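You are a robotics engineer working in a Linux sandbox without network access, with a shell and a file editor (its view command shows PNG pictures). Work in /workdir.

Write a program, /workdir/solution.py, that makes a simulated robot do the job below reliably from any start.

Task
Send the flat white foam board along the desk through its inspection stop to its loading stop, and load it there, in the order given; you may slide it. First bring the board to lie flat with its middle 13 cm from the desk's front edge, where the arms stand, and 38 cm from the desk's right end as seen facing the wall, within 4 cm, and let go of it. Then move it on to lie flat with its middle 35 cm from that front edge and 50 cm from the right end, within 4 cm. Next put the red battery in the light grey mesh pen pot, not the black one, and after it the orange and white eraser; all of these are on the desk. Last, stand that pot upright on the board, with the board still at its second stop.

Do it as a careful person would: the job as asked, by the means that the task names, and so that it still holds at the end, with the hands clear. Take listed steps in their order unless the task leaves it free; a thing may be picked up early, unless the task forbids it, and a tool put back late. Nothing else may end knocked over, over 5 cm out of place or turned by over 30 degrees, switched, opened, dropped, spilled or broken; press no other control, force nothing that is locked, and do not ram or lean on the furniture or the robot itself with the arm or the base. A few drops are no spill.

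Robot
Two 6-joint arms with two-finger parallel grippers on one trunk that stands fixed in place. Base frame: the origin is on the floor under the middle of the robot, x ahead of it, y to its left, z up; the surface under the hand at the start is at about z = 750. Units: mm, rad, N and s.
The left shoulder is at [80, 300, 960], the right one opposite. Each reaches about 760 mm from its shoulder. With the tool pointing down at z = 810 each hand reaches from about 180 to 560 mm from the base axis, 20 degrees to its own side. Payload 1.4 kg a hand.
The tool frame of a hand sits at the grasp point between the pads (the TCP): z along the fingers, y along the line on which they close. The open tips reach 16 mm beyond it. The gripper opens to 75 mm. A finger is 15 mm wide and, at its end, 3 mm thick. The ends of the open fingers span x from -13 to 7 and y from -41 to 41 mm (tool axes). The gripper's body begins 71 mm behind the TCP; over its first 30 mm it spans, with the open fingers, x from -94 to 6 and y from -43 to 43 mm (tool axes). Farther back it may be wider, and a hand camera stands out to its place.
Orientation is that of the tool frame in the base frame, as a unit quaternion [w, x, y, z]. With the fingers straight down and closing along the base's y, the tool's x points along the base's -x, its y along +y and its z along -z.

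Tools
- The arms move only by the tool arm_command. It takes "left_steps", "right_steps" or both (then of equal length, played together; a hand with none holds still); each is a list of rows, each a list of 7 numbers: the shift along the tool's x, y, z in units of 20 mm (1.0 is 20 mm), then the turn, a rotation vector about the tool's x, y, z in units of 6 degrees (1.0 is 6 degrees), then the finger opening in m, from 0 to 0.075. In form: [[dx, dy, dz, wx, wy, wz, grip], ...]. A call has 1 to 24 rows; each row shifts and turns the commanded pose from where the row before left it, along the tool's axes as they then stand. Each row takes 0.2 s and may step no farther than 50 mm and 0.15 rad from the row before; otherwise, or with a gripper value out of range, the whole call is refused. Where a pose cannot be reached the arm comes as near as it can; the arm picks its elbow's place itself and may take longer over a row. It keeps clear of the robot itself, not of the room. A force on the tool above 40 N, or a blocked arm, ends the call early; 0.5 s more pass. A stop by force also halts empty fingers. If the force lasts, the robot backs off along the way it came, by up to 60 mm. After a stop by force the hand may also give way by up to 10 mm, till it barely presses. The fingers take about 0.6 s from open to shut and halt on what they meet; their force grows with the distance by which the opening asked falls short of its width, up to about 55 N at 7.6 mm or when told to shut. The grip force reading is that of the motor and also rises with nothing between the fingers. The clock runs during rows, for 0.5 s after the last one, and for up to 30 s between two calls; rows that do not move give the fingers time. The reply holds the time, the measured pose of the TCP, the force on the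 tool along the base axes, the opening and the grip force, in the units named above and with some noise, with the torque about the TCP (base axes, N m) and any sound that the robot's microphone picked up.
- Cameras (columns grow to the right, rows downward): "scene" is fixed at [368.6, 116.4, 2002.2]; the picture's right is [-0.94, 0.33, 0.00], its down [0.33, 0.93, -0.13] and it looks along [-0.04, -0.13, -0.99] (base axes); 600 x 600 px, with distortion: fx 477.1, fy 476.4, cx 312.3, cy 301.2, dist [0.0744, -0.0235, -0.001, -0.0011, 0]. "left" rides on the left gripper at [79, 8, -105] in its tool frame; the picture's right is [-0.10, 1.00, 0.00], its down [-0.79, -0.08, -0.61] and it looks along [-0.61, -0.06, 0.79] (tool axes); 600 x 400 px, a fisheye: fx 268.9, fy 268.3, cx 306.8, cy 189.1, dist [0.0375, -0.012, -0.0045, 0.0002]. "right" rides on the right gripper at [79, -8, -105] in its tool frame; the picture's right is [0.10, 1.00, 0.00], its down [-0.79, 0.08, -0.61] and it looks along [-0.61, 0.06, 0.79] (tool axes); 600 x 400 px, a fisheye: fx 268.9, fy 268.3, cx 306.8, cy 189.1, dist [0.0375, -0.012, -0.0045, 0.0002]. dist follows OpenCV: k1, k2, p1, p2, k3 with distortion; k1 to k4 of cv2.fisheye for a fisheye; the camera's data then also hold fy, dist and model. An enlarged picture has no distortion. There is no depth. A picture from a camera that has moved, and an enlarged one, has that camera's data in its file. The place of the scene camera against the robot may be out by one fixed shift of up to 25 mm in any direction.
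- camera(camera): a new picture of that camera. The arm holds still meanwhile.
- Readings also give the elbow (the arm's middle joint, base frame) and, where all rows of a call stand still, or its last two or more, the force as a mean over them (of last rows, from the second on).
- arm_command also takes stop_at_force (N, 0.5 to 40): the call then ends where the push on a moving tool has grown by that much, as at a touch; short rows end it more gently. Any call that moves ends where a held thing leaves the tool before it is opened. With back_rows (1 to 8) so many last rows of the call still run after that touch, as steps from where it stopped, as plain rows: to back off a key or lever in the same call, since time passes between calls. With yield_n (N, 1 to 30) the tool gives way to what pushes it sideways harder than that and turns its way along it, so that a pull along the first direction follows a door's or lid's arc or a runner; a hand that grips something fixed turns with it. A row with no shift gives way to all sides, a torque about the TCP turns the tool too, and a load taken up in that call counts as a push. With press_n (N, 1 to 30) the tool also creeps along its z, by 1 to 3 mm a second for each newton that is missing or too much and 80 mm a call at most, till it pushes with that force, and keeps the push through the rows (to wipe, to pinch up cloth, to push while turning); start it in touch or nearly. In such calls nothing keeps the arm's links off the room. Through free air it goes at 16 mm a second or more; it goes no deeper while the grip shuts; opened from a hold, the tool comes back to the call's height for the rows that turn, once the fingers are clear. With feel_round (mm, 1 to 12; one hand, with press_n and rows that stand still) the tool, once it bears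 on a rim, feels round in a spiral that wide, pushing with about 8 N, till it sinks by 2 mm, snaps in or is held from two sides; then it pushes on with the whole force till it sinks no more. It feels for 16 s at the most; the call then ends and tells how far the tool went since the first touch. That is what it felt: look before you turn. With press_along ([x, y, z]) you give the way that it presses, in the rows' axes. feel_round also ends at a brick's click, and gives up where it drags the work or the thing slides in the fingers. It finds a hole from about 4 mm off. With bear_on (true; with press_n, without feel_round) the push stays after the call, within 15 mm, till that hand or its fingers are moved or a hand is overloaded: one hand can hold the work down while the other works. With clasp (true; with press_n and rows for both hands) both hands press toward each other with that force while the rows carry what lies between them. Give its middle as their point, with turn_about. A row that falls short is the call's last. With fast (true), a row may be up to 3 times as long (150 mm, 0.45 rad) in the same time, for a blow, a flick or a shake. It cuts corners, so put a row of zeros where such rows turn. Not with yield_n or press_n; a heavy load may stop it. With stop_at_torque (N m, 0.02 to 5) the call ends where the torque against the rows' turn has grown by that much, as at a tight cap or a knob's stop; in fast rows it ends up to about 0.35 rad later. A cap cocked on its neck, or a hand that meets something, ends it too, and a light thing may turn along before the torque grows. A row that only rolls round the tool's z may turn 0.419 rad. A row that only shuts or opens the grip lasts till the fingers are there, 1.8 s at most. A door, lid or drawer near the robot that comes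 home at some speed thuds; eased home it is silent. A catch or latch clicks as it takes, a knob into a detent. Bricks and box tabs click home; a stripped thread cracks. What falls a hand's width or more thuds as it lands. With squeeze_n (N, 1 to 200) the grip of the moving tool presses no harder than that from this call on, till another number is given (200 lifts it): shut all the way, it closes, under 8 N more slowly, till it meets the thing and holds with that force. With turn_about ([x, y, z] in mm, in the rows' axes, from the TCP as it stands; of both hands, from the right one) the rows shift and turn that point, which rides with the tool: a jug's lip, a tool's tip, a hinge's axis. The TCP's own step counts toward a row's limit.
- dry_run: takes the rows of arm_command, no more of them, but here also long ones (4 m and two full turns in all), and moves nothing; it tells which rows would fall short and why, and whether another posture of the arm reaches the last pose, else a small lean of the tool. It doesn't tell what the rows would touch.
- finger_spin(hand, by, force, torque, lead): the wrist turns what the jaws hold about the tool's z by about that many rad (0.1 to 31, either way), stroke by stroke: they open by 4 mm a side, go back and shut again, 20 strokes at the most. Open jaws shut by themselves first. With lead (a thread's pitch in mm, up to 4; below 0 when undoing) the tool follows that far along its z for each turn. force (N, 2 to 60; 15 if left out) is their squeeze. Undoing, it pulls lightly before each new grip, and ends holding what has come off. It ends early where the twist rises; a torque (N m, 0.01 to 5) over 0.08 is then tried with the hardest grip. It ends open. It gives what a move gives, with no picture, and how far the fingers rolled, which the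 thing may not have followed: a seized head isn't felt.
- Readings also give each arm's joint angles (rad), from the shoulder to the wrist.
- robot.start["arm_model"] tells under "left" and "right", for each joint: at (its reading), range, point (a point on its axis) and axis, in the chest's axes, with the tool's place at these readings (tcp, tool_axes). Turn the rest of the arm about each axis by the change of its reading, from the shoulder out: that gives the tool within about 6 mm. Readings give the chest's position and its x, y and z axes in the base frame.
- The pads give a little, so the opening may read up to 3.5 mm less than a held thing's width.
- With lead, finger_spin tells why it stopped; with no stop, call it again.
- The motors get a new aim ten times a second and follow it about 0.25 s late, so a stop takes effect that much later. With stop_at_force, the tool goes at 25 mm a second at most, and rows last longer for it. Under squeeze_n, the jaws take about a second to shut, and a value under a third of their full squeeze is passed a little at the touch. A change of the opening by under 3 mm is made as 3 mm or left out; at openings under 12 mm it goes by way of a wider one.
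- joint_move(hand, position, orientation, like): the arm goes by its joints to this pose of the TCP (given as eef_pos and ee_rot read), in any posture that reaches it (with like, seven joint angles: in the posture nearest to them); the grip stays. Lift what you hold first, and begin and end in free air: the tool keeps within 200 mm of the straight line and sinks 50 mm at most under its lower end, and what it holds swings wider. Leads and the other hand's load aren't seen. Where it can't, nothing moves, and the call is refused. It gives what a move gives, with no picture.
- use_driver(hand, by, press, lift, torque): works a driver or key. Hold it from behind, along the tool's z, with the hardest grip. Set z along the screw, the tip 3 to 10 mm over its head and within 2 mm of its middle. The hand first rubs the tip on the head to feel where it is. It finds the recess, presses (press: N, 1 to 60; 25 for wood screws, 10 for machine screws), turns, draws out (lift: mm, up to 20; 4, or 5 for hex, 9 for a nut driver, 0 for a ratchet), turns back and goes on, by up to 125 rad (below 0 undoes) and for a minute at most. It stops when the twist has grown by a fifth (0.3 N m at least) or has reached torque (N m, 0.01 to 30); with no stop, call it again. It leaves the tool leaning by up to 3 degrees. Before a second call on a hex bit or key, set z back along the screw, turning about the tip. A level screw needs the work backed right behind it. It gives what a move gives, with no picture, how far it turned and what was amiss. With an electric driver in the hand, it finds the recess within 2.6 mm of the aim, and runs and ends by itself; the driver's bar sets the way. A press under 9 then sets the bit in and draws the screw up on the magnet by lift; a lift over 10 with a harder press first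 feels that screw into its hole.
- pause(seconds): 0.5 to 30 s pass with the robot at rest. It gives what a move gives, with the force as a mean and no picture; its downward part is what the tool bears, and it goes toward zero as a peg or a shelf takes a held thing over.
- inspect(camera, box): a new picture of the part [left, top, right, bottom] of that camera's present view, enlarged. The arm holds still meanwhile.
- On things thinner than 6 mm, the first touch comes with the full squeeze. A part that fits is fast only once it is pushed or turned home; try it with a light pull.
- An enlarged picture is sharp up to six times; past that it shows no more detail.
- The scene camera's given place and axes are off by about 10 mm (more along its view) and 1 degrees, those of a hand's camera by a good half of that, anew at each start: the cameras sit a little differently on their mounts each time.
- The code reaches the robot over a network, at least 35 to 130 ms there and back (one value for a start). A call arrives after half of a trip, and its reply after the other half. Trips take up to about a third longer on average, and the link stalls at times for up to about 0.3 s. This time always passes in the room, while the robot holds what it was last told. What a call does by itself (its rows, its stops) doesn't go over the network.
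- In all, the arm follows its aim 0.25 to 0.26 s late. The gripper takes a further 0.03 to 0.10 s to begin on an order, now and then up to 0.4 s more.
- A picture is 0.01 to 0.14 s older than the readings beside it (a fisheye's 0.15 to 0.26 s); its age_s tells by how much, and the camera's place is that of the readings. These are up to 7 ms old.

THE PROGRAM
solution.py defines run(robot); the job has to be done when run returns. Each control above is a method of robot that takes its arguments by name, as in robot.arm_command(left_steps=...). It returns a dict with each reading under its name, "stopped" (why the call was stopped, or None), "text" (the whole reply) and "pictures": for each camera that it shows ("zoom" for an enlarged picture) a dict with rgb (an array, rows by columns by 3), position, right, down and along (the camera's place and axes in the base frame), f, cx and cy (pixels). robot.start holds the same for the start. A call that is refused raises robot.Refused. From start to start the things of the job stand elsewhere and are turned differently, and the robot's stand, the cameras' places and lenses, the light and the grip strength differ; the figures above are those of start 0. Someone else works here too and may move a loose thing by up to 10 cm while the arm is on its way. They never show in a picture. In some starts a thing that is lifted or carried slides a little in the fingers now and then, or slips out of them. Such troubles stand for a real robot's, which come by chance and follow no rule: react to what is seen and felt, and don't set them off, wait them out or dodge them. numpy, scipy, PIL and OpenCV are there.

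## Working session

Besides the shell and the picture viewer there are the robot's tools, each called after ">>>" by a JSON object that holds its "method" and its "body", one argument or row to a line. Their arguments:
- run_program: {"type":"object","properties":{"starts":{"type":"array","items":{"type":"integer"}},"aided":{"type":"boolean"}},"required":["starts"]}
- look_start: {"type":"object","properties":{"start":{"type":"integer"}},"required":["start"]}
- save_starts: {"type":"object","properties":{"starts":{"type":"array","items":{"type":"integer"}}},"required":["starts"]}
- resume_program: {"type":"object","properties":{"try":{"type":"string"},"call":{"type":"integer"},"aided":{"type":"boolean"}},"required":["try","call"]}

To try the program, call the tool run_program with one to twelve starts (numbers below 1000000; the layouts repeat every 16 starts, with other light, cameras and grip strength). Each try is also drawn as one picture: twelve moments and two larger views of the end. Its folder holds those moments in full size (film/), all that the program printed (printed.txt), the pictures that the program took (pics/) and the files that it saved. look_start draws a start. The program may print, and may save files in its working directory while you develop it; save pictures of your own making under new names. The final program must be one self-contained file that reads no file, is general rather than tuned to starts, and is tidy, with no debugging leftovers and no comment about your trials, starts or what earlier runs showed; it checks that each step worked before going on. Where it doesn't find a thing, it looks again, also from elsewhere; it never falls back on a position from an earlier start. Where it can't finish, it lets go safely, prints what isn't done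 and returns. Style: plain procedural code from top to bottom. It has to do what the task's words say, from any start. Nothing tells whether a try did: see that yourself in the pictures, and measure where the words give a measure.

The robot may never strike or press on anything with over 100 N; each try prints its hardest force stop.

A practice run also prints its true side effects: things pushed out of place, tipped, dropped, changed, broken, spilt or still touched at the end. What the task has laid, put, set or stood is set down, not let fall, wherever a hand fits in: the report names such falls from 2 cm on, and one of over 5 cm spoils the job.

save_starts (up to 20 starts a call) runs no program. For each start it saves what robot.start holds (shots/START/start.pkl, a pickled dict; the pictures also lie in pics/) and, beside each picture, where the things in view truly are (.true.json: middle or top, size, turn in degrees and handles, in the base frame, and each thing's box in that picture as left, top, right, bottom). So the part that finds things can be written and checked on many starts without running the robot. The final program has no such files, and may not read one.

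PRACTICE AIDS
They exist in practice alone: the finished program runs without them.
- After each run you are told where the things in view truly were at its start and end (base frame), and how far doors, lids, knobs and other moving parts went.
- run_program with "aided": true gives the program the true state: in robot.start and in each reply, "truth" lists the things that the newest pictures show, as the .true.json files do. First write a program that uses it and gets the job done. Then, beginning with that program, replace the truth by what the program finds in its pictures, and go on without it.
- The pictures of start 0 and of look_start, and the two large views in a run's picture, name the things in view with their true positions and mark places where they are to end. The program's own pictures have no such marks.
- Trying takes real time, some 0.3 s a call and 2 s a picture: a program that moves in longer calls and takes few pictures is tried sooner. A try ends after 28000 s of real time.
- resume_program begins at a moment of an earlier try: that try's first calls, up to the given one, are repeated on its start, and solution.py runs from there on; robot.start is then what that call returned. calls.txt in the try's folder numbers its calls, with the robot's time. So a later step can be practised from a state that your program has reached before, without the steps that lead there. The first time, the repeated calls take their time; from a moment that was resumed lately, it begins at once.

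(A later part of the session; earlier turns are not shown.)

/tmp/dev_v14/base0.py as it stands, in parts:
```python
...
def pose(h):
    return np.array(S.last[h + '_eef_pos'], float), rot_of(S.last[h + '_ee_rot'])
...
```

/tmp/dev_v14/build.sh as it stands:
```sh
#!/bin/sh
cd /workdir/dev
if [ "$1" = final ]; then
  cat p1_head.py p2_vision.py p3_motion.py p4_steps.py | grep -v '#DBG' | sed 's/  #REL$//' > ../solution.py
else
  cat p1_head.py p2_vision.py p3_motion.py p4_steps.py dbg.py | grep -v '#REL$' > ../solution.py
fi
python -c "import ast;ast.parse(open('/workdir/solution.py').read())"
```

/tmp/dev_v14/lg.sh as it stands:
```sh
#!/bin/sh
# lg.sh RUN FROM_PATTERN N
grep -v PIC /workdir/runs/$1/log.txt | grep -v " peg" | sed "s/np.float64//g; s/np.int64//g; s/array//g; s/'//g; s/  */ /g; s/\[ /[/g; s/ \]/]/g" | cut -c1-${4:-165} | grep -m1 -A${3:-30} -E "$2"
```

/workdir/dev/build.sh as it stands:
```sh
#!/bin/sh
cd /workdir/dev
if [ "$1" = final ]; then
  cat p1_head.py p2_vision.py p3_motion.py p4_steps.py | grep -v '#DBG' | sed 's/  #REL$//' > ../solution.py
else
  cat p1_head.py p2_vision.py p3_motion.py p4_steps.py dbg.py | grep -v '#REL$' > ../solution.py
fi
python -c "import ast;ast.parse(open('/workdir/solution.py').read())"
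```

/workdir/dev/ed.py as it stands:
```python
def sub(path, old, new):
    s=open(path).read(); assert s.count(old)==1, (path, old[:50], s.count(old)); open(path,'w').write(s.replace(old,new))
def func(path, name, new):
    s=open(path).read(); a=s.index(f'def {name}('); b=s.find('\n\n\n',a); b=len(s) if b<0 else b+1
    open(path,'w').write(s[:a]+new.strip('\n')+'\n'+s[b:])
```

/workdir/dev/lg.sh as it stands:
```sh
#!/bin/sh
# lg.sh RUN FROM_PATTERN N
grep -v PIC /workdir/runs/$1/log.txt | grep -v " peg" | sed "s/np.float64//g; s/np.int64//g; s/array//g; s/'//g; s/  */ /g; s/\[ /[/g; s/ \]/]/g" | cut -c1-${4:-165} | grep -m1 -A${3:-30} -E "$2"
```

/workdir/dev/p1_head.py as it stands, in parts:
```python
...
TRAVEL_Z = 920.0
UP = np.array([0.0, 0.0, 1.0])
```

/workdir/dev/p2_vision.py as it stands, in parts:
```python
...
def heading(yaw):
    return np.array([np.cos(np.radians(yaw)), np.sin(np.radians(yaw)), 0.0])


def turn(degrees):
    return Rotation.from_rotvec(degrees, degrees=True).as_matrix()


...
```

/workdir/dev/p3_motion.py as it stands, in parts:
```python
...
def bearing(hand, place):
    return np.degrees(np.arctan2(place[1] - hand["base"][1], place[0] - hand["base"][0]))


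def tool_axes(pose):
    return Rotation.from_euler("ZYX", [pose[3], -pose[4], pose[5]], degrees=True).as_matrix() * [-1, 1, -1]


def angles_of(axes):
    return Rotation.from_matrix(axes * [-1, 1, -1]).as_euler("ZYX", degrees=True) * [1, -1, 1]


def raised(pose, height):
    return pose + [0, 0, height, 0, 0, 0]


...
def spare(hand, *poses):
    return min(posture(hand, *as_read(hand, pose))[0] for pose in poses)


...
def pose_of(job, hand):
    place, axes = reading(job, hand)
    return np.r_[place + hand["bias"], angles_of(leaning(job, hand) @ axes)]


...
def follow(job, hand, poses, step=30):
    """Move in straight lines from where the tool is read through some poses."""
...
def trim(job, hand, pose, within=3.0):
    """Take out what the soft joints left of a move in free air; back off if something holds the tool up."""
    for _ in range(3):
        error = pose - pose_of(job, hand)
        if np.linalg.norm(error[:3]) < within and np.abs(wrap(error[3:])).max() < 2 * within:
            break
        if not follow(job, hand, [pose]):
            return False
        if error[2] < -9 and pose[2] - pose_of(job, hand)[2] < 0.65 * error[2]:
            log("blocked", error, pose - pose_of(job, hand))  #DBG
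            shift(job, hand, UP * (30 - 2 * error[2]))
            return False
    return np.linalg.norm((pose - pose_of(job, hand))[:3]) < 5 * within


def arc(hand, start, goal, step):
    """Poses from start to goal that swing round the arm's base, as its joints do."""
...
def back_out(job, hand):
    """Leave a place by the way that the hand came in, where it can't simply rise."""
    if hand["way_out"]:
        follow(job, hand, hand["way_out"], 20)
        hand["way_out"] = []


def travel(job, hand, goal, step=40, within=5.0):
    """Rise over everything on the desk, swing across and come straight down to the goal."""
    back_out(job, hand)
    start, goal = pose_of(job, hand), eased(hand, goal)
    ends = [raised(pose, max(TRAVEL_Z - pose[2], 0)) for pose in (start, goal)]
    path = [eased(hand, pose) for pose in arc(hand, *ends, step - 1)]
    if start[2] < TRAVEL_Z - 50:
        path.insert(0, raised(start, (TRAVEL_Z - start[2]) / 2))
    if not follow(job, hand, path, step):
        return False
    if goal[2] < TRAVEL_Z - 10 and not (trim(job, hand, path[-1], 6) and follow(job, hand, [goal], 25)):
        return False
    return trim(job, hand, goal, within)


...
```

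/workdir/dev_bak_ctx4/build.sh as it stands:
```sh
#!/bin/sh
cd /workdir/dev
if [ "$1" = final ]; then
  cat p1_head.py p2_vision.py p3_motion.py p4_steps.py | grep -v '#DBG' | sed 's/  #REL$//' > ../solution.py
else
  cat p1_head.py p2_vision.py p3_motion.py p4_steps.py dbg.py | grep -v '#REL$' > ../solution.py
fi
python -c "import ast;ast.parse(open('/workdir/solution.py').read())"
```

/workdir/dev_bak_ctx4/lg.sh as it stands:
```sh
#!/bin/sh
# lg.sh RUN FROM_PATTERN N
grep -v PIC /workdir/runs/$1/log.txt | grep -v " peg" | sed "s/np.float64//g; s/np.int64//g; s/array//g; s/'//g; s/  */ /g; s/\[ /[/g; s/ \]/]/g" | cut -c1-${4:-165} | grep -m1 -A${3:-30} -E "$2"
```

```bash
cd /workdir/dev; OMP_NUM_THREADS=1 python an.py '023*'; for s in 4 20 36 52 68 100; do echo "== $s"; grep -E "plan eraser|confirm eraser|item touch" ../runs/023_start$s/log.txt | sed "s/np.float64//g; s/np.int64//g; s/array//g; s/'//g; s/  */ /g" | awk '/plan eraser/{p=1} p' | cut -c1-190; done; sh lg.sh 023_start100 "plan eraser" 26 150
```

```text
023_start100 done 7 plans 7 stop1 15 tilt 4 Fz 8 b-1 b-2 i1 s2 i2 s3 s1 p-4 
023_start14 done 7 plans 8 stop1 15 tilt 4 Fz 8 b-2 b-3 i1 s3 i0 s0 s2 p-4 ['nudge: pot96', '113.5 MOVED pen pot [514, 103, 799] [509, 7, 799]']
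023_start20 done 7 plans 7 stop1 13 tilt 4 Fz 7 b-2 b-2 i1 s2 i2 s0 s5 p-5 
023_start36 done 7 plans 8 stop1 15 tilt 3 Fz 8 b-1 b-3 i0 s0 i-1 s0 s5 p-3 ['93.8 mv 40 r 33 [658.3 -66.2 862.4 22.1 31.7 0. ] REACH row 1 (row 1: the a', '94.6 mv 41 r 33 [655.7 -67.5 865.9 22.1 31.2 -0.1] REACH row 1 (row 1: the ', '95.7 mv 43 r 33 [651.9 -69.2 862.9 22. 29.9 -0.1] REACH row 1 (row 1: the a', '96.6 mv 44 r 33 [652.4 -70.2 880.2 21.9 31.2 0. ] REACH row 1 (row 1: the a', '160.7 MOVED eraser [550, 292, 756] [466, 285, 756]']
023_start4 done 7 plans 7 stop1 9 tilt 4 Fz 7 b-1 b-1 i0 s2 i1 s5 s1 p-2 
023_start52 done 7 plans 8 stop1 15 tilt 3 Fz 9 b-2 b-2 i0 s2 i1 s-1 s2 p-5 ['112.1 MOVED aa battery [324, 275, 757] [365, 216, 757]']
023_start68 done 7 plans 7 stop1 14 tilt 3 Fz 8 b-1 b-2 i0 s3 i1 s5 s0 p-4 ['93 mv 40 r 31 [632.3 -85.3 866.2 21.1 31.7 -0.2] REACH row 1 (row 1: the ar', '93.8 mv 41 r 31 [632.7 -84.7 877.6 21.2 32.3 -0.2] REACH row 1 (row 1: the ', '220.5 mv 118 r 6 [518.2 135.4 879.9 46.9 48.6 -0. ] stopped in row 2 (right']
023_start88 done 7 plans 7 stop1 19 tilt 4 Fz 8 b-3 b-3 i8 s2 i3 s1 s5 p0 
== 4
 148.0 plan eraser {hand: left, opening: (40.0), pose: ([558.4, 283. , 770.5, 99.4, -35. , -9. ]), cost: (62.8), room: (8.4), reach: (85.9), aside: ([-20. , 34.6]), farcost: (5.6)}
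 160.6 confirm eraser offset [-2. 2.7 -0.3] off 3.35
 164.2 confirm eraser offset [-0.5 -0.8 -0. ] off 0.99
 173.0 item touch 1.20 width 21.10 xy [ 6.6 -2. ]
== 20
 147.9 plan eraser {hand: left, opening: (40.0), pose: ([550.3, 292.4, 770.5, 98.9, -35. , -9. ]), cost: (55.2), room: (11.5), reach: (81.4), aside: ([-20. , 34.6]), farcost: (5.6)}
 160.1 confirm eraser offset [-4.5 2. -0.5] off 4.96
 162.5 confirm eraser offset [-1.1 0.5 -0.1] off 1.04
 172.3 item touch 2.30 width 21.50 xy [ 9.4 -2.3]
== 36
 149.1 plan eraser {hand: left, opening: (40.0), pose: ([578.3, 313. , 770.5, 99.9, -35. , -9. ]), cost: (66.7), room: (7.1), reach: (81.9), aside: ([-20. , 34.6]), farcost: (5.6)}
 160.7 confirm eraser offset [-1.8 3.9 -0.4] off 4.40
 164.6 confirm eraser offset [-83.2 -8.8 15.7] off 91.59
 174.2 plan eraser {hand: left, opening: (52.0), pose: ([490.6, 301. , 767.5, 86.3, -15. , 0. ]), cost: (4.3), room: (41.4), reach: (114.1), aside: ([0., 0.]), farcost: (0.0)}
 183.1 confirm eraser offset [-2.6 3.9 0.4] off 4.78
 185.5 confirm eraser offset [-0.4 0.6 0.1] off 0.69
 194.0 item touch -1.00 width 20.80 xy [ 0.2 -0.3]
== 52
 167.4 plan eraser {hand: left, opening: (40.0), pose: ([558.5, 309.9, 770.5, 100.6, -35. , -9. ]), cost: (58.0), room: (10.2), reach: (87.8), aside: ([-20. , 34.6]), farcost: (5.6)}
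 179.2 confirm eraser offset [-1.1 2.7 -0.3] off 2.83
 182.7 confirm eraser offset [-1.1 -0.3 -0.1] off 1.05
 191.7 item touch 1.32 width 21.30 xy [ 5.4 -3.1]
== 68
 149.4 plan eraser {hand: left, opening: (40.0), pose: ([552. , 294.3, 770.5, 99.7, -35. , -9. ]), cost: (63.3), room: (8.2), reach: (80.5), aside: ([-20. , 34.6]), farcost: (5.6)}
 161.3 confirm eraser offset [-0.5 0.3 -0.1] off 0.74
 164.6 confirm eraser offset [-2.3 -1. -0.2] off 2.63
 173.0 item touch 1.33 width 23.00 xy [ 8.8 -1.3]
== 100
 147.2 plan eraser {hand: left, opening: (40.0), pose: ([557.4, 298.2, 770.5, 99.1, -35. , -9. ]), cost: (57.1), room: (10.7), reach: (79.4), aside: ([-20. , 34.6]), farcost: (5.6)}
 159.5 confirm eraser offset [-3.4 0.7 -0.4] off 3.72
 162.8 confirm eraser offset [-0.8 -0.1 -0.1] off 0.95
 171.3 item touch 1.95 width 21.10 xy [ 6.1 -3.8]
 147.2 plan eraser {hand: left, opening: (40.0), pose: ([557.4, 298.2, 770.5, 99.1, -35. , -9.]), cost: (57.1), room: (10.7), reach: (79.4), aside: ([
 155.6 mv 79 l 27 [505.9 402.4 927.3 96.7 -28.9 -8.1] F [3.2 3.4 0.7] o 40.10 
 156.8 mv 80 l 27 [535.8 333.9 912.7 99.3 -34.3 -8.2] F [3.1 2.6 -0.7] o 40.10 
 157.6 mv 81 l 1 [536.6 332.4 918.8 99.4 -34.9 -8.6] F [1.1 1. -1.8] o 40.10 
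 158.7 mv 82 l 3 [541.3 334.1 858.9 98. -34.7 -11.2] F [-2.1 0.5 1.4] o 40.10 
 159.5 mv 83 l 1 [537.6 332.6 846.4 99.1 -34.9 -9.4] F [0.1 0.1 0.7] o 40.10 
 159.5 find eraser [555.9 295.2 750.] 75.57 score 0.87 0.00 err [2. 16.1] true [550.0, 292.0, 756.0] y75.0 t0
 159.5 same [555.9 295.2 750.] score 0.87
 159.5 confirm eraser offset [-3.4 0.7 -0.4] off 3.72
 162.8 mv 85 l 4 [557.6 296.7 799.4 98.8 -35.6 -8.8] F [0.1 1.1 1.2] o 40.10 
 162.8 find eraser [558.6 294.4 750.] 75.78 score 0.88 0.00 err [4.7 15.2] true [550.0, 292.0, 756.0] y75.0 t0
 162.8 same [558.6 294.4 750.] score 0.88
 162.8 confirm eraser offset [-0.8 -0.1 -0.1] off 0.95
 167.5 mv 87 l 11 [560. 296.1 772.9 98.2 -36.1 -9.7] F [-2.8 -0.6 4.1] o 40.10 [press_n] 
 170.3 mv 88 l 11 [561.9 295.5 772.4 97.9 -36.7 -10.3] F [-4. -0.7 7.3] o 40.10 [press_n] 
 170.3 TRUE 89 eraser [553.0, 291.0, 758.0] -> [557.0, 287.0, 757.0] tilt 8
 171.3 mv 89 l 1 [563.5 294.3 774. 97.3 -37.5 -11.] F [-4.4 -1.4 5.6] o 21.10 
 171.3 item touch 1.95 width 21.10 xy [6.1 -3.8]
 171.3 TRUE 90 eraser [557.0, 287.0, 757.0] -> [547.0, 286.0, 766.0] tilt 5
 172.8 mv 90 l 5 [554.4 293.2 785.4 99.6 -36.6 -7.3] F [1. 0.5 -2.8] o 20.90 
 172.8 TRUE 91 eraser [547.0, 286.0, 766.0] -> [531.0, 321.0, 827.0] tilt 7
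 174.2 mv 91 l 4 [538.5 329.3 846.4 99.8 -34.6 -8.3] F [6. 2.6 -0.8] o 20.90 
 174.2 plan pot {hand: left, opening: (0), pose: ([483. , 168.9, 836.6, -17.2, 22. , 0.]), cost: (0.0)}
 174.2 TRUE 92 eraser [531.0, 321.0, 827.0] -> [448.0, 179.0, 924.0] tilt 60
 179.0 mv 92 l 21 [446.4 183.6 939. -17. 21.8 1.] F [5.5 -1.7 0.5] o 20.90 
 179.0 find pot [494.2 165.8 750.] 0.00 score 0.78 6.23 err [3. 14.3] true [488.0, 164.0, 799.0] y-125.0 t0
 179.0 same [494.2 165.8 750.] score 0.78
```

```bash
cd /workdir/dev; sh lg.sh 023_start36 "board off loading" 32 250 | grep -v "find\|same"; echo; sh lg.sh 023_start68 " 21[3-9]\.. mv" 24 260| grep -v "find\|same"
```

```text
 64.3 board off loading stop 262.69
 64.3 plan board {hand: right, opening: (0), pose: ([424.8, -198.6, 794.7, 21.7, 32. , 0.]), way: ([226.3, 133.4, 0.]), cost: (9.0)}
 69.5 mv 26 r 19 [448.1 -192.4 941.1 15.7 -4.7 -0.1] F [-6. -1.8 -1.6] o 0.00 
 69.5 confirm board offset [-0.3 0.3 -4.2] off 0.42
 71.7 mv 28 r 6 [429.7 -194.9 834.3 21.8 32.4 -0.3] F [1.8 1. 3.1] o 0.00 
 72.5 mv 29 r 1 [423.1 -199.6 827.7 21.9 31.6 0.1] F [-2.4 0.2 1.] o 0.00 
 72.5 confirm board offset [10. 0.6 5.] off 9.98
 73.6 mv 31 r 1 [421.2 -199.7 826.4 21.8 31.4 0.1] F [-1.8 -0.4 -0.8] o 0.00 
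 74.4 mv 32 r 1 [423.5 -199.2 828.3 21.9 31.6 -0.] F [-4.1 -0.7 -2.] o 0.00 
 74.4 confirm board offset [-1.4 0.4 0.9] off 1.46
 77.5 mv 34 r 11 [430.3 -198.7 799.9 21.8 32.2 0.] F [0.6 1.4 2.1] o 0.00 [press_n] 
 80.3 mv 35 r 11 [432.4 -197.8 792.6 21.9 32.9 -0.] F [-1.6 0.3 6.8] o 0.00 [press_n] 
 83.1 mv 36 r 11 [432.8 -197.7 792.1 21.9 33. -0.2] F [-2. -0.2 6.1] o 0.00 [press_n] 
 83.1 board touch -2.67
 83.1 TRUE 37 foam lid [401.0, -205.0, 762.0] -> [570.0, -114.0, 762.0] tilt 0
 88.5 mv 37 r 33 [600.9 -102.1 793.9 22.1 33.9 -0.1] F [-7.4 -3.9 5.2] o 0.00 [press_n] 
 88.5 TRUE 38 foam lid [570.0, -114.0, 762.0] -> [635.0, -78.0, 762.0] tilt 0
 90.8 mv 38 r 33 [665.1 -65.4 794.7 22. 34.4 -0.1] F [-8.8 -4.8 4.5] o 0.00 [press_n] 
 93.0 mv 39 r 8 [660.1 -65.4 846.7 22.1 32.1 -0.] F [-8.7 -2.6 -1.1] o 0.00 
 93.8 mv 40 r 33 [658.3 -66.2 862.4 22.1 31.7 0.] F [-4.4 -2.1 0.7] o 0.00 REACH row 1 (row 1: the arm is stretched; short by 17.0 mm and 0.0 rad)
 94.6 mv 41 r 33 [655.7 -67.5 865.9 22.1 31.2 -0.1] F [-0.3 -0.3 0.] o 0.00 REACH row 1 (row 1: the arm is stretched; short by 20.0 mm and 0.0 rad)
 94.6 board off loading stop 8.56
 94.6 DONE bring the board to its loading stop
 95.7 mv 43 r 33 [651.9 -69.2 862.9 22. 29.9 -0.1] F [0.9 0.2 -3.5] o 0.00 REACH row 1 (row 1: the arm is stretched; short by 18.0 mm and 0.0 rad)
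 96.6 mv 44 r 33 [652.4 -70.2 880.2 21.9 31.2 0.] F [2.3 1. -1.6] o 0.00 REACH row 1 (row 1: the arm is stretched; short by 20.0 mm and 0.0 rad)

 214.2 mv 111 r 1 [516.3 134.1 872.9 46.8 46.9 0.1] F [-6. -5. -0.6] o 45.50 
 215.0 mv 112 r 1 [517.1 134.1 873.5 46.8 47.2 0.2] F [-1.7 -1.1 -1.4] o 45.50 
 215.8 mv 113 r 1 [517.3 134.2 879.1 47. 47.5 -0.1] F [3.4 4.3 -0.8] o 45.50 
 215.8 confirm pot offset [0.7 -0.1 1.4] off 0.67
 217.8 mv 115 r 1 [516.8 134.1 879.6 46.9 47.5 0.] F [-0.7 0.1 -2.8] o 45.50 
 218.6 mv 116 r 1 [518.6 135.6 887.5 46.9 48.3 0.1] F [-8.2 -6.6 -2.2] o 45.50 
 219.4 mv 117 r 1 [519.2 135.8 886.3 46.9 48.7 0.1] F [8. 8.5 0.4] o 45.50 
 220.5 mv 118 r 6 [518.2 135.4 879.9 46.9 48.6 -0.] F [-0.8 -0.6 -0.8] o 45.50 [stop_at_force] stopped in row 2 (right hand): the force on the tool changed by as much as was asked; the commanded pose now lies on the rows line, as far along as the tool got
 222.9 mv 119 r 5 [521.7 137.2 851. 47. 49.9 -0.2] F [-2.5 -2.2 2.2] o 45.50 [stop_at_force] 
 224.2 mv 120 r 2 [522.7 137.6 834.2 46.8 50. 0.] F [-4.2 -4.5 3.6] o 45.50 [stop_at_force] 
 224.2 sink -0.50
 224.2 TRUE 121 aa battery [516.0, 159.0, 779.0] -> [520.0, 156.0, 779.0] tilt 90
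 224.2 TRUE 121 eraser [493.0, 171.0, 785.0] -> [499.0, 168.0, 785.0] tilt 90
 224.2 TRUE 121 pen pot [488.0, 164.0, 799.0] -> [491.0, 162.0, 799.0] tilt 1
 225.4 mv 121 r 1 [522.7 137.9 833.8 47.3 50.2 -0.2] F [-0.8 -0.9 1.] o 7.80 
 226.4 mv 122 r 2 [521.7 137.4 834.8 47.2 49.9 -0.1] F [-0.6 -1.7 -2.] o 7.80 
 226.4 TRUE 123 aa battery [518.0, 155.0, 779.0] -> [513.0, 150.0, 780.0] tilt 92
 226.4 TRUE 123 eraser [498.0, 167.0, 785.0] -> [493.0, 162.0, 786.0] tilt 92
 226.4 TRUE 123 pen pot [490.0, 161.0, 799.0] -> [486.0, 157.0, 801.0] tilt 3
 227.2 mv 123 r 1 [518.8 133.6 836.7 47.2 47.7 0.1] F [8.7 8.8 -3.4] o 7.80 
 227.2 TRUE 124 aa battery [513.0, 150.0, 780.0] -> [515.0, 150.0, 787.0] tilt 91
 227.2 TRUE 124 eraser [493.0, 162.0, 786.0] -> [495.0, 163.0, 793.0] tilt 91
 227.2 TRUE 124 pen pot [486.0, 157.0, 801.0] -> [488.0, 157.0, 807.0] tilt 2
```

```bash
cd /workdir/dev; python - <<'E'
from ed import *
func('p3_motion.py','eased','''
def eased(hand, pose, reserve):
    """The pose with the fingers swung outward from the arm's base, no more than it takes to have reach in reserve."""
    axis, options = np.cross(heading(bearing(hand, pose)), UP), [pose]
    while spare(hand, options[-1]) < reserve and tool_axes(options[-1])[2, 2] < -0.57:
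        options.append(np.r_[pose[:3], angles_of(turn(2 * axis) @ tool_axes(options[-1]))])
    return max(options, key=lambda option: spare(hand, option))
''')
func('p3_motion.py','travel','''
def travel(job, hand, goal, step=40, within=5.0):
    """Rise over everything on the desk, swing across and come straight down to the goal."""
    back_out(job, hand)
    start, goal = pose_of(job, hand), eased(hand, goal, 6)
    ends = [raised(pose, max(TRAVEL_Z - pose[2], 0)) for pose in (start, goal)]
    rise = [start, (start + ends[0]) / 2] if start[2] < TRAVEL_Z - 20 else []
    path = [eased(hand, pose, 20) for pose in rise + arc(hand, *ends, step - 1)[:-1]] + [eased(hand, ends[1], 6)]
    if not follow(job, hand, path, step):
        return False
    if goal[2] < TRAVEL_Z - 10 and not (trim(job, hand, path[-1], 6) and follow(job, hand, [goal], 25)):
        return False
    return trim(job, hand, goal, within)
''')
sub('p3_motion.py','''        if not follow(job, hand, [pose]):
            return False
        if error[2]''','''        follow(job, hand, [pose])
        if job["reply"]["stopped"]:
            return False
        if error[2]''')
E
sh build.sh
```

```text
(no output)
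```

>>> {"method": "run_program", "body": {
  "starts": [36,68,112,113,114,115,117,118,119,121],
  "aided": true
}}

```text
start 36: the program ran to its end; ended at 288 s after 151 calls; force stops 0; side effects: none; picture: runs/024_start36/film.png
truly, at the start (base frame, mm): foam lid middle [434.0, -406.0, 764.0], turned 6.0 degrees; desk front strip top [415.0, 25.0, 750.0], turned -90.0 degrees; wide desk top top [720.0, -20.0, 750.0], turned -90.0 degrees; aa battery middle [324.0, 275.0, 757.0], turned 76.0 degrees; pen pot top [487.0, 164.0, 754.0], turned -125.0 degrees; eraser middle [550.0, 292.0, 756.0], turned 75.0 degrees; pen pot middle [487.0, 164.0, 799.0], turned -125.0 degrees; sponge middle [650.0, -430.0, 766.0]; water bowl middle [710.0, 290.0, 812.0], turned -90.0 degrees; upholstery brush middle [717.0, -405.0, 770.0], turned -90.0 degrees; paper scrap middle [751.0, -410.0, 753.0], turned 110.0 degrees; paper scrap middle [775.0, -350.0, 753.0], turned -90.0 degrees; paper scrap middle [775.0, -440.0, 753.0], turned 10.0 degrees; paper scrap middle [810.0, -385.0, 754.0], turned -40.0 degrees; white dry wipe middle [690.0, 614.0, 752.0], its own corners [[585.0, 689.0, 751.0], [587.0, 689.0, 752.0], [786.0, 699.0, 751.0], [782.0, 700.0, 751.0]], 52% lying open
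truly, at the end (base frame, mm): foam lid middle [635.0, -80.0, 764.0], turned 6.0 degrees; desk front strip top [415.0, 25.0, 750.0], turned -90.0 degrees; wide desk top top [720.0, -20.0, 750.0], turned -90.0 degrees; aa battery middle [635.0, -82.0, 789.0], turned 124.0 degrees; pen pot top [649.0, -73.0, 782.0], turned -155.0 degrees; eraser middle [651.0, -68.0, 796.0], turned -19.0 degrees; pen pot middle [649.0, -73.0, 827.0], turned -155.0 degrees
truly, parts that move: peg leg turns from 0 (shut) to 11 (open) degrees: -0 at the start, -0 to -0 on the way, -0 at the end; peg leg turns from 0 (shut) to 11 (open) degrees: -0 at the start, -0 to -0 on the way, -0 at the end; peg leg turns from 0 (shut) to 11 (open) degrees: -0 at the start, -0 to -0 on the way, -0 at the end; peg leg turns from 0 (shut) to 11 (open) degrees: -0 at the start, -0 to -0 on the way, -0 at the end; peg leg turns from 0 (shut) to 11 (open) degrees: -0 at the start, -0 to -0 on the way, -0 at the end
All done.
t 287.0 calls 151

start 68: the program ran to its end; ended at 295 s after 157 calls; force stops 0; side effects: none; picture: runs/024_start68/film.png
truly, at the start (base frame, mm): foam lid middle [434.0, -406.0, 764.0], turned 6.0 degrees; desk front strip top [415.0, 25.0, 750.0], turned -90.0 degrees; wide desk top top [720.0, -20.0, 750.0], turned -90.0 degrees; aa battery middle [324.0, 275.0, 757.0], turned 76.0 degrees; pen pot top [487.0, 164.0, 754.0], turned -125.0 degrees; eraser middle [550.0, 292.0, 756.0], turned 75.0 degrees; pen pot middle [487.0, 164.0, 799.0], turned -125.0 degrees; sponge middle [650.0, -430.0, 766.0]; water bowl middle [710.0, 290.0, 812.0], turned -90.0 degrees; upholstery brush middle [717.0, -405.0, 770.0], turned -90.0 degrees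; white dry wipe middle [690.0, 614.0, 752.0], its own corners [[585.0, 689.0, 751.0], [587.0, 689.0, 752.0], [786.0, 699.0, 751.0], [782.0, 700.0, 751.0]], 52% lying open
truly, at the end (base frame, mm): foam lid middle [636.0, -80.0, 764.0], turned 6.0 degrees; desk front strip top [415.0, 25.0, 750.0], turned -90.0 degrees; wide desk top top [720.0, -20.0, 750.0], turned -90.0 degrees; aa battery middle [650.0, -90.0, 789.0], turned 144.0 degrees; pen pot top [660.0, -75.0, 782.0], turned -153.0 degrees; eraser middle [665.0, -69.0, 788.0], turned -35.0 degrees; pen pot middle [660.0, -75.0, 827.0], turned -153.0 degrees
truly, parts that move: peg leg turns from 0 (shut) to 11 (open) degrees: -0 at the start, -0 to -0 on the way, -0 at the end; peg leg turns from 0 (shut) to 11 (open) degrees: -0 at the start, -0 to -0 on the way, -0 at the end; peg leg turns from 0 (shut) to 11 (open) degrees: -0 at the start, -0 to -0 on the way, -0 at the end; peg leg turns from 0 (shut) to 11 (open) degrees: -0 at the start, -0 to -0 on the way, -0 at the end; peg leg turns from 0 (shut) to 11 (open) degrees: -0 at the start, -0 to -0 on the way, -0 at the end
All done.
t 294.4 calls 157

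start 112: the program ran to its end; ended at 245 s after 131 calls; force stops 0; side effects: none; picture: runs/024_start112/film.png
truly, at the start (base frame, mm): foam lid middle [368.0, -383.0, 764.0], turned -20.0 degrees; desk front strip top [365.0, -25.0, 750.0], turned -90.0 degrees; wide desk top top [670.0, -70.0, 750.0], turned -90.0 degrees; aa battery middle [422.0, 242.0, 757.0], turned 75.0 degrees; pen pot top [374.0, 30.0, 754.0], turned -116.0 degrees; eraser middle [298.0, 252.0, 756.0], turned -163.0 degrees; pen pot middle [374.0, 30.0, 799.0], turned -116.0 degrees; water bowl middle [660.0, 240.0, 812.0], turned -90.0 degrees; sponge middle [600.0, -480.0, 766.0]; upholstery brush middle [667.0, -455.0, 770.0], turned -90.0 degrees; white dry wipe middle [640.0, 564.0, 752.0], its own corners [[535.0, 639.0, 751.0], [537.0, 639.0, 752.0], [736.0, 649.0, 751.0], [732.0, 650.0, 751.0]], 52% lying open
truly, at the end (base frame, mm): foam lid middle [582.0, -126.0, 764.0], turned -21.0 degrees; desk front strip top [365.0, -25.0, 750.0], turned -90.0 degrees; wide desk top top [670.0, -70.0, 750.0], turned -90.0 degrees; aa battery middle [595.0, -123.0, 789.0], turned 141.0 degrees; pen pot top [583.0, -131.0, 782.0], turned -134.0 degrees; eraser middle [579.0, -137.0, 788.0], turned 142.0 degrees; pen pot middle [583.0, -131.0, 827.0], turned -134.0 degrees
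truly, parts that move: peg leg turns from 0 (shut) to 11 (open) degrees: -0 at the start, -0 to -0 on the way, -0 at the end; peg leg turns from 0 (shut) to 11 (open) degrees: -0 at the start, -0 to -0 on the way, -0 at the end; peg leg turns from 0 (shut) to 11 (open) degrees: -0 at the start, -0 to -0 on the way, -0 at the end; peg leg turns from 0 (shut) to 11 (open) degrees: -0 at the start, -0 to -0 on the way, -0 at the end; peg leg turns from 0 (shut) to 11 (open) degrees: -0 at the start, -0 to -0 on the way, -0 at the end
All done.
t 244.5 calls 131

start 113: the program ran to its end; ended at 274 s after 142 calls; force stops 2, the hardest at 40 N; side effects: none; picture: runs/024_start113/film.png
truly, at the start (base frame, mm): foam lid middle [391.0, -486.0, 764.0], turned -112.0 degrees; desk front strip top [415.0, -25.0, 750.0], turned -90.0 degrees; wide desk top top [720.0, -70.0, 750.0], turned -90.0 degrees; aa battery middle [391.0, 154.0, 757.0], turned 6.0 degrees; pen pot top [370.0, 55.0, 754.0], turned 47.0 degrees; eraser middle [292.0, 175.0, 756.0], turned 80.0 degrees; pen pot middle [370.0, 55.0, 799.0], turned 47.0 degrees; water bowl middle [710.0, 240.0, 812.0], turned -90.0 degrees; white dry wipe middle [690.0, 564.0, 752.0], its own corners [[585.0, 639.0, 751.0], [587.0, 639.0, 752.0], [786.0, 649.0, 751.0], [782.0, 650.0, 751.0]], 52% lying open; sponge middle [650.0, -480.0, 766.0]
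truly, at the end (base frame, mm): foam lid middle [631.0, -119.0, 764.0], turned -111.0 degrees; desk front strip top [415.0, -25.0, 750.0], turned -90.0 degrees; wide desk top top [720.0, -70.0, 750.0], turned -90.0 degrees; aa battery middle [657.0, -110.0, 789.0], turned -81.0 degrees; pen pot top [643.0, -109.0, 782.0], turned 0.0 degrees; eraser middle [636.0, -110.0, 788.0], turned -81.0 degrees; pen pot middle [643.0, -109.0, 827.0], turned 0.0 degrees
truly, parts that move: peg leg turns from 0 (shut) to 11 (open) degrees: -0 at the start, -0 to -0 on the way, -0 at the end; peg leg turns from 0 (shut) to 11 (open) degrees: -0 at the start, -0 to -0 on the way, -0 at the end; peg leg turns from 0 (shut) to 11 (open) degrees: -0 at the start, -0 to -0 on the way, -0 at the end
All done.
t 272.8 calls 142

start 114: the program ran to its end; ended at 280 s after 151 calls; force stops 0; side effects: none; picture: runs/024_start114/film.png
truly, at the start (base frame, mm): foam lid middle [513.0, -171.0, 764.0], turned 98.0 degrees; desk front strip top [415.0, 75.0, 750.0], turned -90.0 degrees; wide desk top top [720.0, 30.0, 750.0], turned -90.0 degrees; aa battery middle [494.0, 345.0, 757.0], turned -142.0 degrees; pen pot top [406.0, 160.0, 754.0], turned 6.0 degrees; eraser middle [403.0, 419.0, 756.0], turned -33.0 degrees; pen pot middle [406.0, 160.0, 799.0], turned 6.0 degrees; sponge middle [650.0, -380.0, 766.0]; water bowl middle [710.0, 340.0, 812.0], turned -90.0 degrees; upholstery brush middle [717.0, -355.0, 770.0], turned -90.0 degrees
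truly, at the end (base frame, mm): foam lid middle [631.0, -29.0, 764.0], turned 99.0 degrees; desk front strip top [415.0, 75.0, 750.0], turned -90.0 degrees; wide desk top top [720.0, 30.0, 750.0], turned -90.0 degrees; aa battery middle [656.0, -20.0, 789.0], turned -58.0 degrees; pen pot top [647.0, -23.0, 782.0], turned -45.0 degrees; eraser middle [637.0, -27.0, 793.0], turned -76.0 degrees; pen pot middle [647.0, -23.0, 827.0], turned -45.0 degrees
truly, parts that move: peg leg turns from 0 (shut) to 11 (open) degrees: -0 at the start, -0 to -0 on the way, -0 at the end; peg leg turns from 0 (shut) to 11 (open) degrees: -0 at the start, -0 to -0 on the way, -0 at the end; peg leg turns from 0 (shut) to 11 (open) degrees: -0 at the start, -0 to -0 on the way, -0 at the end; peg leg turns from 0 (shut) to 11 (open) degrees: -0 at the start, -0 to -0 on the way, -0 at the end
All done.
t 279.6 calls 151

start 115: the program ran to its end; ended at 239 s after 129 calls; force stops 0; side effects: none; picture: runs/024_start115/film.png
truly, at the start (base frame, mm): foam lid middle [505.0, -252.0, 764.0], turned -167.0 degrees; desk front strip top [415.0, 25.0, 750.0], turned -90.0 degrees; wide desk top top [720.0, -20.0, 750.0], turned -90.0 degrees; aa battery middle [331.0, 401.0, 757.0], turned 30.0 degrees; pen pot top [417.0, 151.0, 754.0], turned 51.0 degrees; eraser middle [340.0, 250.0, 756.0], turned -168.0 degrees; pen pot middle [417.0, 151.0, 799.0], turned 51.0 degrees; sponge middle [650.0, -430.0, 766.0]; water bowl middle [710.0, 290.0, 812.0], turned -90.0 degrees; upholstery brush middle [717.0, -405.0, 770.0], turned -90.0 degrees; white dry wipe middle [690.0, 614.0, 752.0], its own corners [[585.0, 689.0, 751.0], [587.0, 689.0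, 752.0], [786.0, 699.0, 751.0], [782.0, 700.0, 751.0]], 52% lying open
truly, at the end (base frame, mm): foam lid middle [636.0, -77.0, 764.0], turned -167.0 degrees; desk front strip top [415.0, 25.0, 750.0], turned -90.0 degrees; wide desk top top [720.0, -20.0, 750.0], turned -90.0 degrees; aa battery middle [640.0, -64.0, 789.0], turned -135.0 degrees; pen pot top [654.0, -77.0, 782.0], turned 0.0 degrees; eraser middle [653.0, -82.0, 796.0], turned 145.0 degrees; pen pot middle [654.0, -77.0, 827.0], turned 0.0 degrees
truly, parts that move: peg leg turns from 0 (shut) to 11 (open) degrees: -0 at the start, -0 to -0 on the way, -0 at the end; peg leg turns from 0 (shut) to 11 (open) degrees: -0 at the start, -0 to -0 on the way, -0 at the end; peg leg turns from 0 (shut) to 11 (open) degrees: -0 at the start, -0 to -0 on the way, -0 at the end; peg leg turns from 0 (shut) to 11 (open) degrees: -0 at the start, -0 to -0 on the way, -0 at the end
All done.
t 238.3 calls 129

start 117: the program ran to its end; ended at 231 s after 126 calls; force stops 0; side effects: none; picture: runs/024_start117/film.png
truly, at the start (base frame, mm): foam lid middle [361.0, -302.0, 764.0], turned -177.0 degrees; desk front strip top [415.0, 25.0, 750.0], turned -90.0 degrees; wide desk top top [720.0, -20.0, 750.0], turned -90.0 degrees; aa battery middle [388.0, 353.0, 757.0], turned 60.0 degrees; pen pot top [491.0, 188.0, 754.0], turned -33.0 degrees; eraser middle [368.0, 152.0, 756.0], turned 178.0 degrees; pen pot middle [491.0, 188.0, 799.0], turned -33.0 degrees; sponge middle [650.0, -430.0, 766.0]; water bowl middle [710.0, 290.0, 812.0], turned -90.0 degrees; upholstery brush middle [717.0, -405.0, 770.0], turned -90.0 degrees; white dry wipe middle [690.0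, 614.0, 752.0], its own corners [[585.0, 689.0, 751.0], [587.0, 689.0, 752.0], [786.0, 699.0, 751.0], [782.0, 700.0, 751.0]], 52% lying open
truly, at the end (base frame, mm): foam lid middle [632.0, -78.0, 764.0], turned -176.0 degrees; desk front strip top [415.0, 25.0, 750.0], turned -90.0 degrees; wide desk top top [720.0, -20.0, 750.0], turned -90.0 degrees; aa battery middle [646.0, -63.0, 789.0], turned -34.0 degrees; pen pot top [641.0, -73.0, 782.0], turned -64.0 degrees; eraser middle [640.0, -75.0, 793.0], turned 145.0 degrees; pen pot middle [641.0, -73.0, 827.0], turned -64.0 degrees
truly, parts that move: peg leg turns from 0 (shut) to 11 (open) degrees: -0 at the start, -0 to -0 on the way, -0 at the end; peg leg turns from 0 (shut) to 11 (open) degrees: -0 at the start, -0 to -0 on the way, -0 at the end; peg leg turns from 0 (shut) to 11 (open) degrees: -0 at the start, -0 to -0 on the way, -0 at the end; peg leg turns from 0 (shut) to 11 (open) degrees: -0 at the start, -0 to -0 on the way, -0 at the end; peg leg turns from 0 (shut) to 11 (open) degrees: -0 at the start, -0 to -0 on the way, -0 at the end
All done.
t 230.3 calls 126

start 118: the program ran to its end; ended at 244 s after 133 calls; force stops 0; side effects: none; picture: runs/024_start118/film.png
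truly, at the start (base frame, mm): foam lid middle [324.0, -433.0, 764.0], turned 104.0 degrees; desk front strip top [365.0, 25.0, 750.0], turned -90.0 degrees; wide desk top top [670.0, -20.0, 750.0], turned -90.0 degrees; aa battery middle [466.0, 462.0, 757.0], turned 40.0 degrees; pen pot top [331.0, 135.0, 754.0], turned -56.0 degrees; eraser middle [266.0, 268.0, 756.0], turned -30.0 degrees; pen pot middle [331.0, 135.0, 799.0], turned -56.0 degrees; sponge middle [600.0, -430.0, 766.0]; water bowl middle [660.0, 290.0, 812.0], turned -90.0 degrees; upholstery brush middle [667.0, -405.0, 770.0], turned -90.0 degrees; white dry wipe middle [640.0, 614.0, 752.0], its own corners [[535.0, 689.0, 751.0], [537.0, 689.0, 752.0], [736.0, 699.0, 751.0], [732.0, 700.0, 751.0]], 52% lying open
truly, at the end (base frame, mm): foam lid middle [584.0, -88.0, 764.0], turned 105.0 degrees; desk front strip top [365.0, 25.0, 750.0], turned -90.0 degrees; wide desk top top [670.0, -20.0, 750.0], turned -90.0 degrees; aa battery middle [572.0, -112.0, 789.0], turned -40.0 degrees; pen pot top [584.0, -98.0, 782.0], turned -80.0 degrees; eraser middle [586.0, -97.0, 788.0], turned -46.0 degrees; pen pot middle [584.0, -98.0, 827.0], turned -80.0 degrees
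truly, parts that move: peg leg turns from 0 (shut) to 11 (open) degrees: -0 at the start, -0 to -0 on the way, -0 at the end; peg leg turns from 0 (shut) to 11 (open) degrees: -0 at the start, -0 to -0 on the way, -0 at the end; peg leg turns from 0 (shut) to 11 (open) degrees: -0 at the start, -0 to -0 on the way, -0 at the end; peg leg turns from 0 (shut) to 11 (open) degrees: -0 at the start, -0 to -0 on the way, -0 at the end; carton flap turns from 0 (shut) to 150 (open) degrees: -0 at the start, -0 to -0 on the way, -0 at the end; peg leg turns from 0 (shut) to 11 (open) degrees: -0 at the start, -0 to -0 on the way, -0 at the end
All done.
t 243.2 calls 133

start 119: the program ran to its end; ended at 236 s after 127 calls; force stops 0; side effects: none; picture: runs/024_start119/film.png
truly, at the start (base frame, mm): foam lid middle [444.0, -371.0, 764.0], turned -97.0 degrees; desk front strip top [415.0, 75.0, 750.0], turned -90.0 degrees; wide desk top top [720.0, 30.0, 750.0], turned -90.0 degrees; aa battery middle [486.0, 456.0, 757.0], turned 137.0 degrees; pen pot top [509.0, 161.0, 754.0], turned 7.0 degrees; eraser middle [324.0, 262.0, 756.0], turned -173.0 degrees; pen pot middle [509.0, 161.0, 799.0], turned 7.0 degrees; water bowl middle [710.0, 340.0, 812.0], turned -90.0 degrees; sponge middle [650.0, -380.0, 766.0]; upholstery brush middle [717.0, -355.0, 770.0], turned -90.0 degrees
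truly, at the end (base frame, mm): foam lid middle [632.0, -35.0, 764.0], turned -97.0 degrees; desk front strip top [415.0, 75.0, 750.0], turned -90.0 degrees; wide desk top top [720.0, 30.0, 750.0], turned -90.0 degrees; aa battery middle [640.0, -39.0, 789.0], turned 146.0 degrees; pen pot top [636.0, -29.0, 782.0], turned -19.0 degrees; eraser middle [642.0, -24.0, 796.0], turned 130.0 degrees; pen pot middle [637.0, -29.0, 827.0], turned -19.0 degrees
truly, parts that move: peg leg turns from 0 (shut) to 11 (open) degrees: -0 at the start, -0 to -0 on the way, -0 at the end; peg leg turns from 0 (shut) to 11 (open) degrees: -0 at the start, -0 to -0 on the way, -0 at the end; peg leg turns from 0 (shut) to 11 (open) degrees: -0 at the start, -0 to -0 on the way, -0 at the end; peg leg turns from 0 (shut) to 11 (open) degrees: -0 at the start, -0 to -0 on the way, -0 at the end; peg leg turns from 0 (shut) to 11 (open) degrees: -0 at the start, -0 to -0 on the way, -0 at the end
All done.
t 235.3 calls 127

start 121: the program ran to its end; ended at 236 s after 127 calls; force stops 0; side effects: none; picture: runs/024_start121/film.png
truly, at the start (base frame, mm): foam lid middle [413.0, -430.0, 764.0], turned -110.0 degrees; desk front strip top [365.0, -25.0, 750.0], turned -90.0 degrees; wide desk top top [670.0, -70.0, 750.0], turned -90.0 degrees; aa battery middle [307.0, 333.0, 757.0], turned -79.0 degrees; pen pot top [411.0, 162.0, 754.0], turned -80.0 degrees; eraser middle [309.0, 202.0, 756.0], turned -70.0 degrees; pen pot middle [411.0, 162.0, 799.0], turned -80.0 degrees; water bowl middle [660.0, 240.0, 812.0], turned -90.0 degrees; sponge middle [600.0, -480.0, 766.0]; upholstery brush middle [667.0, -455.0, 770.0], turned -90.0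 degrees; white dry wipe middle [640.0, 564.0, 752.0], its own corners [[535.0, 639.0, 751.0], [537.0, 639.0, 752.0], [736.0, 649.0, 751.0], [732.0, 650.0, 751.0]], 52% lying open
truly, at the end (base frame, mm): foam lid middle [582.0, -132.0, 764.0], turned -110.0 degrees; desk front strip top [365.0, -25.0, 750.0], turned -90.0 degrees; wide desk top top [670.0, -70.0, 750.0], turned -90.0 degrees; aa battery middle [600.0, -146.0, 807.0], turned -92.0 degrees; pen pot top [582.0, -128.0, 782.0], turned -112.0 degrees; eraser middle [579.0, -128.0, 788.0], turned 94.0 degrees; pen pot middle [582.0, -128.0, 827.0], turned -112.0 degrees
truly, parts that move: peg leg turns from 0 (shut) to 11 (open) degrees: -0 at the start, -0 to -0 on the way, -0 at the end; peg leg turns from 0 (shut) to 11 (open) degrees: -0 at the start, -0 to -0 on the way, -0 at the end; peg leg turns from 0 (shut) to 11 (open) degrees: -0 at the start, -0 to -0 on the way, -0 at the end; peg leg turns from 0 (shut) to 11 (open) degrees: -0 at the start, -0 to -0 on the way, -0 at the end
All done.
t 235.0 calls 127
```

```bash
cd /workdir/dev; OMP_NUM_THREADS=1 python an.py '024*'; grep -v PIC ../runs/024_start113/log.txt | grep -B9 -A12 -m1 "stopped" | sed "s/np.float64//g; s/np.int64//g; s/array//g; s/'//g; s/  */ /g" | cut -c1-260
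```

```text
024_start112 done 7 plans 8 stop1 8 tilt 5 Fz 8 b-1 b-3 i-3 s2 i-4 s2 s0 p-4 ['39.1 MOVED foam lid [368, -383, 764] [397, -329, 764]', '41.2 MOVED foam lid [397, -329, 764] [405, -312, 764]']
024_start113 done 7 plans 8 stop1 4 tilt 4 Fz 8 b1 b-3 i3 s2 i1 i0 s0 s6 p-5 ['166.2 mv 81 l 1 [290.1 188.4 769.3 81.6 -16.2 0. ] stopped in row 1 (left h', '201.9 mv 101 l 1 [290. 187.7 768.6 78.9 -15.9 -0.9] stopped in row 1 (left ']
024_start114 done 7 plans 9 stop1 12 tilt 3 Fz 8 b0 b-2 i1 s0 i2 s-1 s6 p-2 ['115.6 MOVED aa battery [494, 345, 757] [525, 347, 757]', '116.4 MOVED aa battery [537, 348, 757] [576, 331, 757]', '135.7 NOTE turned 36.89 304.46 [50. 14.5 14.5]']
024_start115 done 7 plans 7 stop1 3 tilt 4 Fz 8 b0 b-2 i7 s1 i6 s3 s2 p-7 
024_start117 done 7 plans 7 stop1 7 tilt 5 Fz 8 b-1 b-4 i7 s1 i0 s1 s4 p-7 
024_start118 done 7 plans 7 stop1 12 tilt 7 Fz 7 b-3 b-3 i4 s1 i9 s1 s1 p-4 ['164 mv 83 l 11 [246.4 300.6 776.3 -32.8 14.4 -0.3] REACH row 2 (row 2: the ']
024_start119 done 7 plans 7 stop1 15 tilt 4 Fz 7 b-1 b-2 i2 s3 i9 s5 s5 p-2 
024_start121 done 7 plans 7 stop1 7 tilt 4 Fz 8 b-1 b-3 i2 s6 i4 s3 s5 p-7 
024_start36 done 7 plans 8 stop1 11 tilt 3 Fz 7 b-1 b-2 i0 s1 i1 i1 s0 s1 p-4 
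024_start68 done 7 plans 8 stop1 15 tilt 6 Fz 8 b-2 b-3 i0 s1 i1 i1 s3 s2 p-1 
 155.5 confirm eraser offset [4.4 1.6 0.4] off 4.94
 157.7 mv 76 l 3 [290.1 187. 795.2 81.5 -15.2 0. ] F [-1.2 -0.8 2.2] o 52.20 
 157.7 find eraser [291.9 189.5 750. ] 81.00 score 0.75 0.00 err [ 2.6 10. ] true [292.0, 175.0, 756.0] y80.0 t0
 157.7 same [291.9 189.4 750. ] score 0.75
 157.7 confirm eraser offset [1.2 0.7 0.2] off 1.47
 159.6 mv 78 l 1 [289.5 189.1 795. 82. -15.2 0.1] F [-0.2 -1.2 1.2] o 52.20 
 162.3 mv 79 l 11 [289.8 188.7 768.3 82. -15.7 0.4] F [-4. 1.5 6.4] o 52.20 [press_n] 
 165.1 mv 80 l 11 [289.7 188.5 768.4 82. -15.7 0.4] F [-3.1 1.2 7.8] o 52.20 [press_n] 
 165.1 TRUE 81 eraser [292.0, 175.0, 756.0] -> [288.0, 175.0, 756.0] tilt 0
 166.2 mv 81 l 1 [290.1 188.4 769.3 81.6 -16.2 0. ] F [-1.3 0.1 1.9] o 27.00 stopped in row 1 (left hand): the force on the tool passed its limit at 40 N (the readings are from after the stop); the commanded pose is now the measured one
 166.2 item touch 0.84 width 27.00 xy [-0.6 -1. ]
 167.4 mv 82 l 1 [290.7 188. 769.2 81.3 -16.1 -0.3] F [0.1 0.5 0.1] o 52.20 
 168.5 mv 83 l 3 [288.1 187.6 805.9 81.5 -16.2 0.3] F [-0.6 0.6 -2.4] o 52.20 
 169.5 mv 84 l 2 [290.8 190.1 842.1 81.5 -15.1 0. ] F [-0.4 1.3 -1.3] o 52.20 
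 174.9 mv 85 l 34 [259.1 500.4 949.7 80.7 1.3 -0.6] F [-1.1 -4.7 -1.3] o 52.20 
 177.5 mv 86 l 34 [112.6 593.6 961.7 80.2 9.8 -0.2] F [1.1 1.1 0.5] o 52.20 
 177.5 find board [ 637.8 -103.1 750. ] 70.14 score 0.70 0.00 err [3.8 3.7] true [630.0, -119.0, 764.0] y-111.0 t0
 177.5 find bowl [714.1 261. 750. ] 0.00 score 0.73 0.00 err [8.3 7. ] true [710.0, 240.0, 812.0] y-90.0 t0
 177.5 find pot [372.1 68. 750. ] 0.00 score 0.59 0.00 err [3.1 6.7] true [369.0, 55.0, 799.0] y47.0 t0
 177.5 find eraser [287.6 188.6 750. ] 79.68 score 0.67 0.00 err [2.3 9.2] true [288.0, 175.0, 756.0] y79.0 t0
 177.5 find pot [371.8 66.9 750. ] 0.00 score 0.69 0.00 err [2.7 5.6] true [369.0, 55.0, 799.0] y47.0 t0
 177.5 in pot eraser [446, 11]
```

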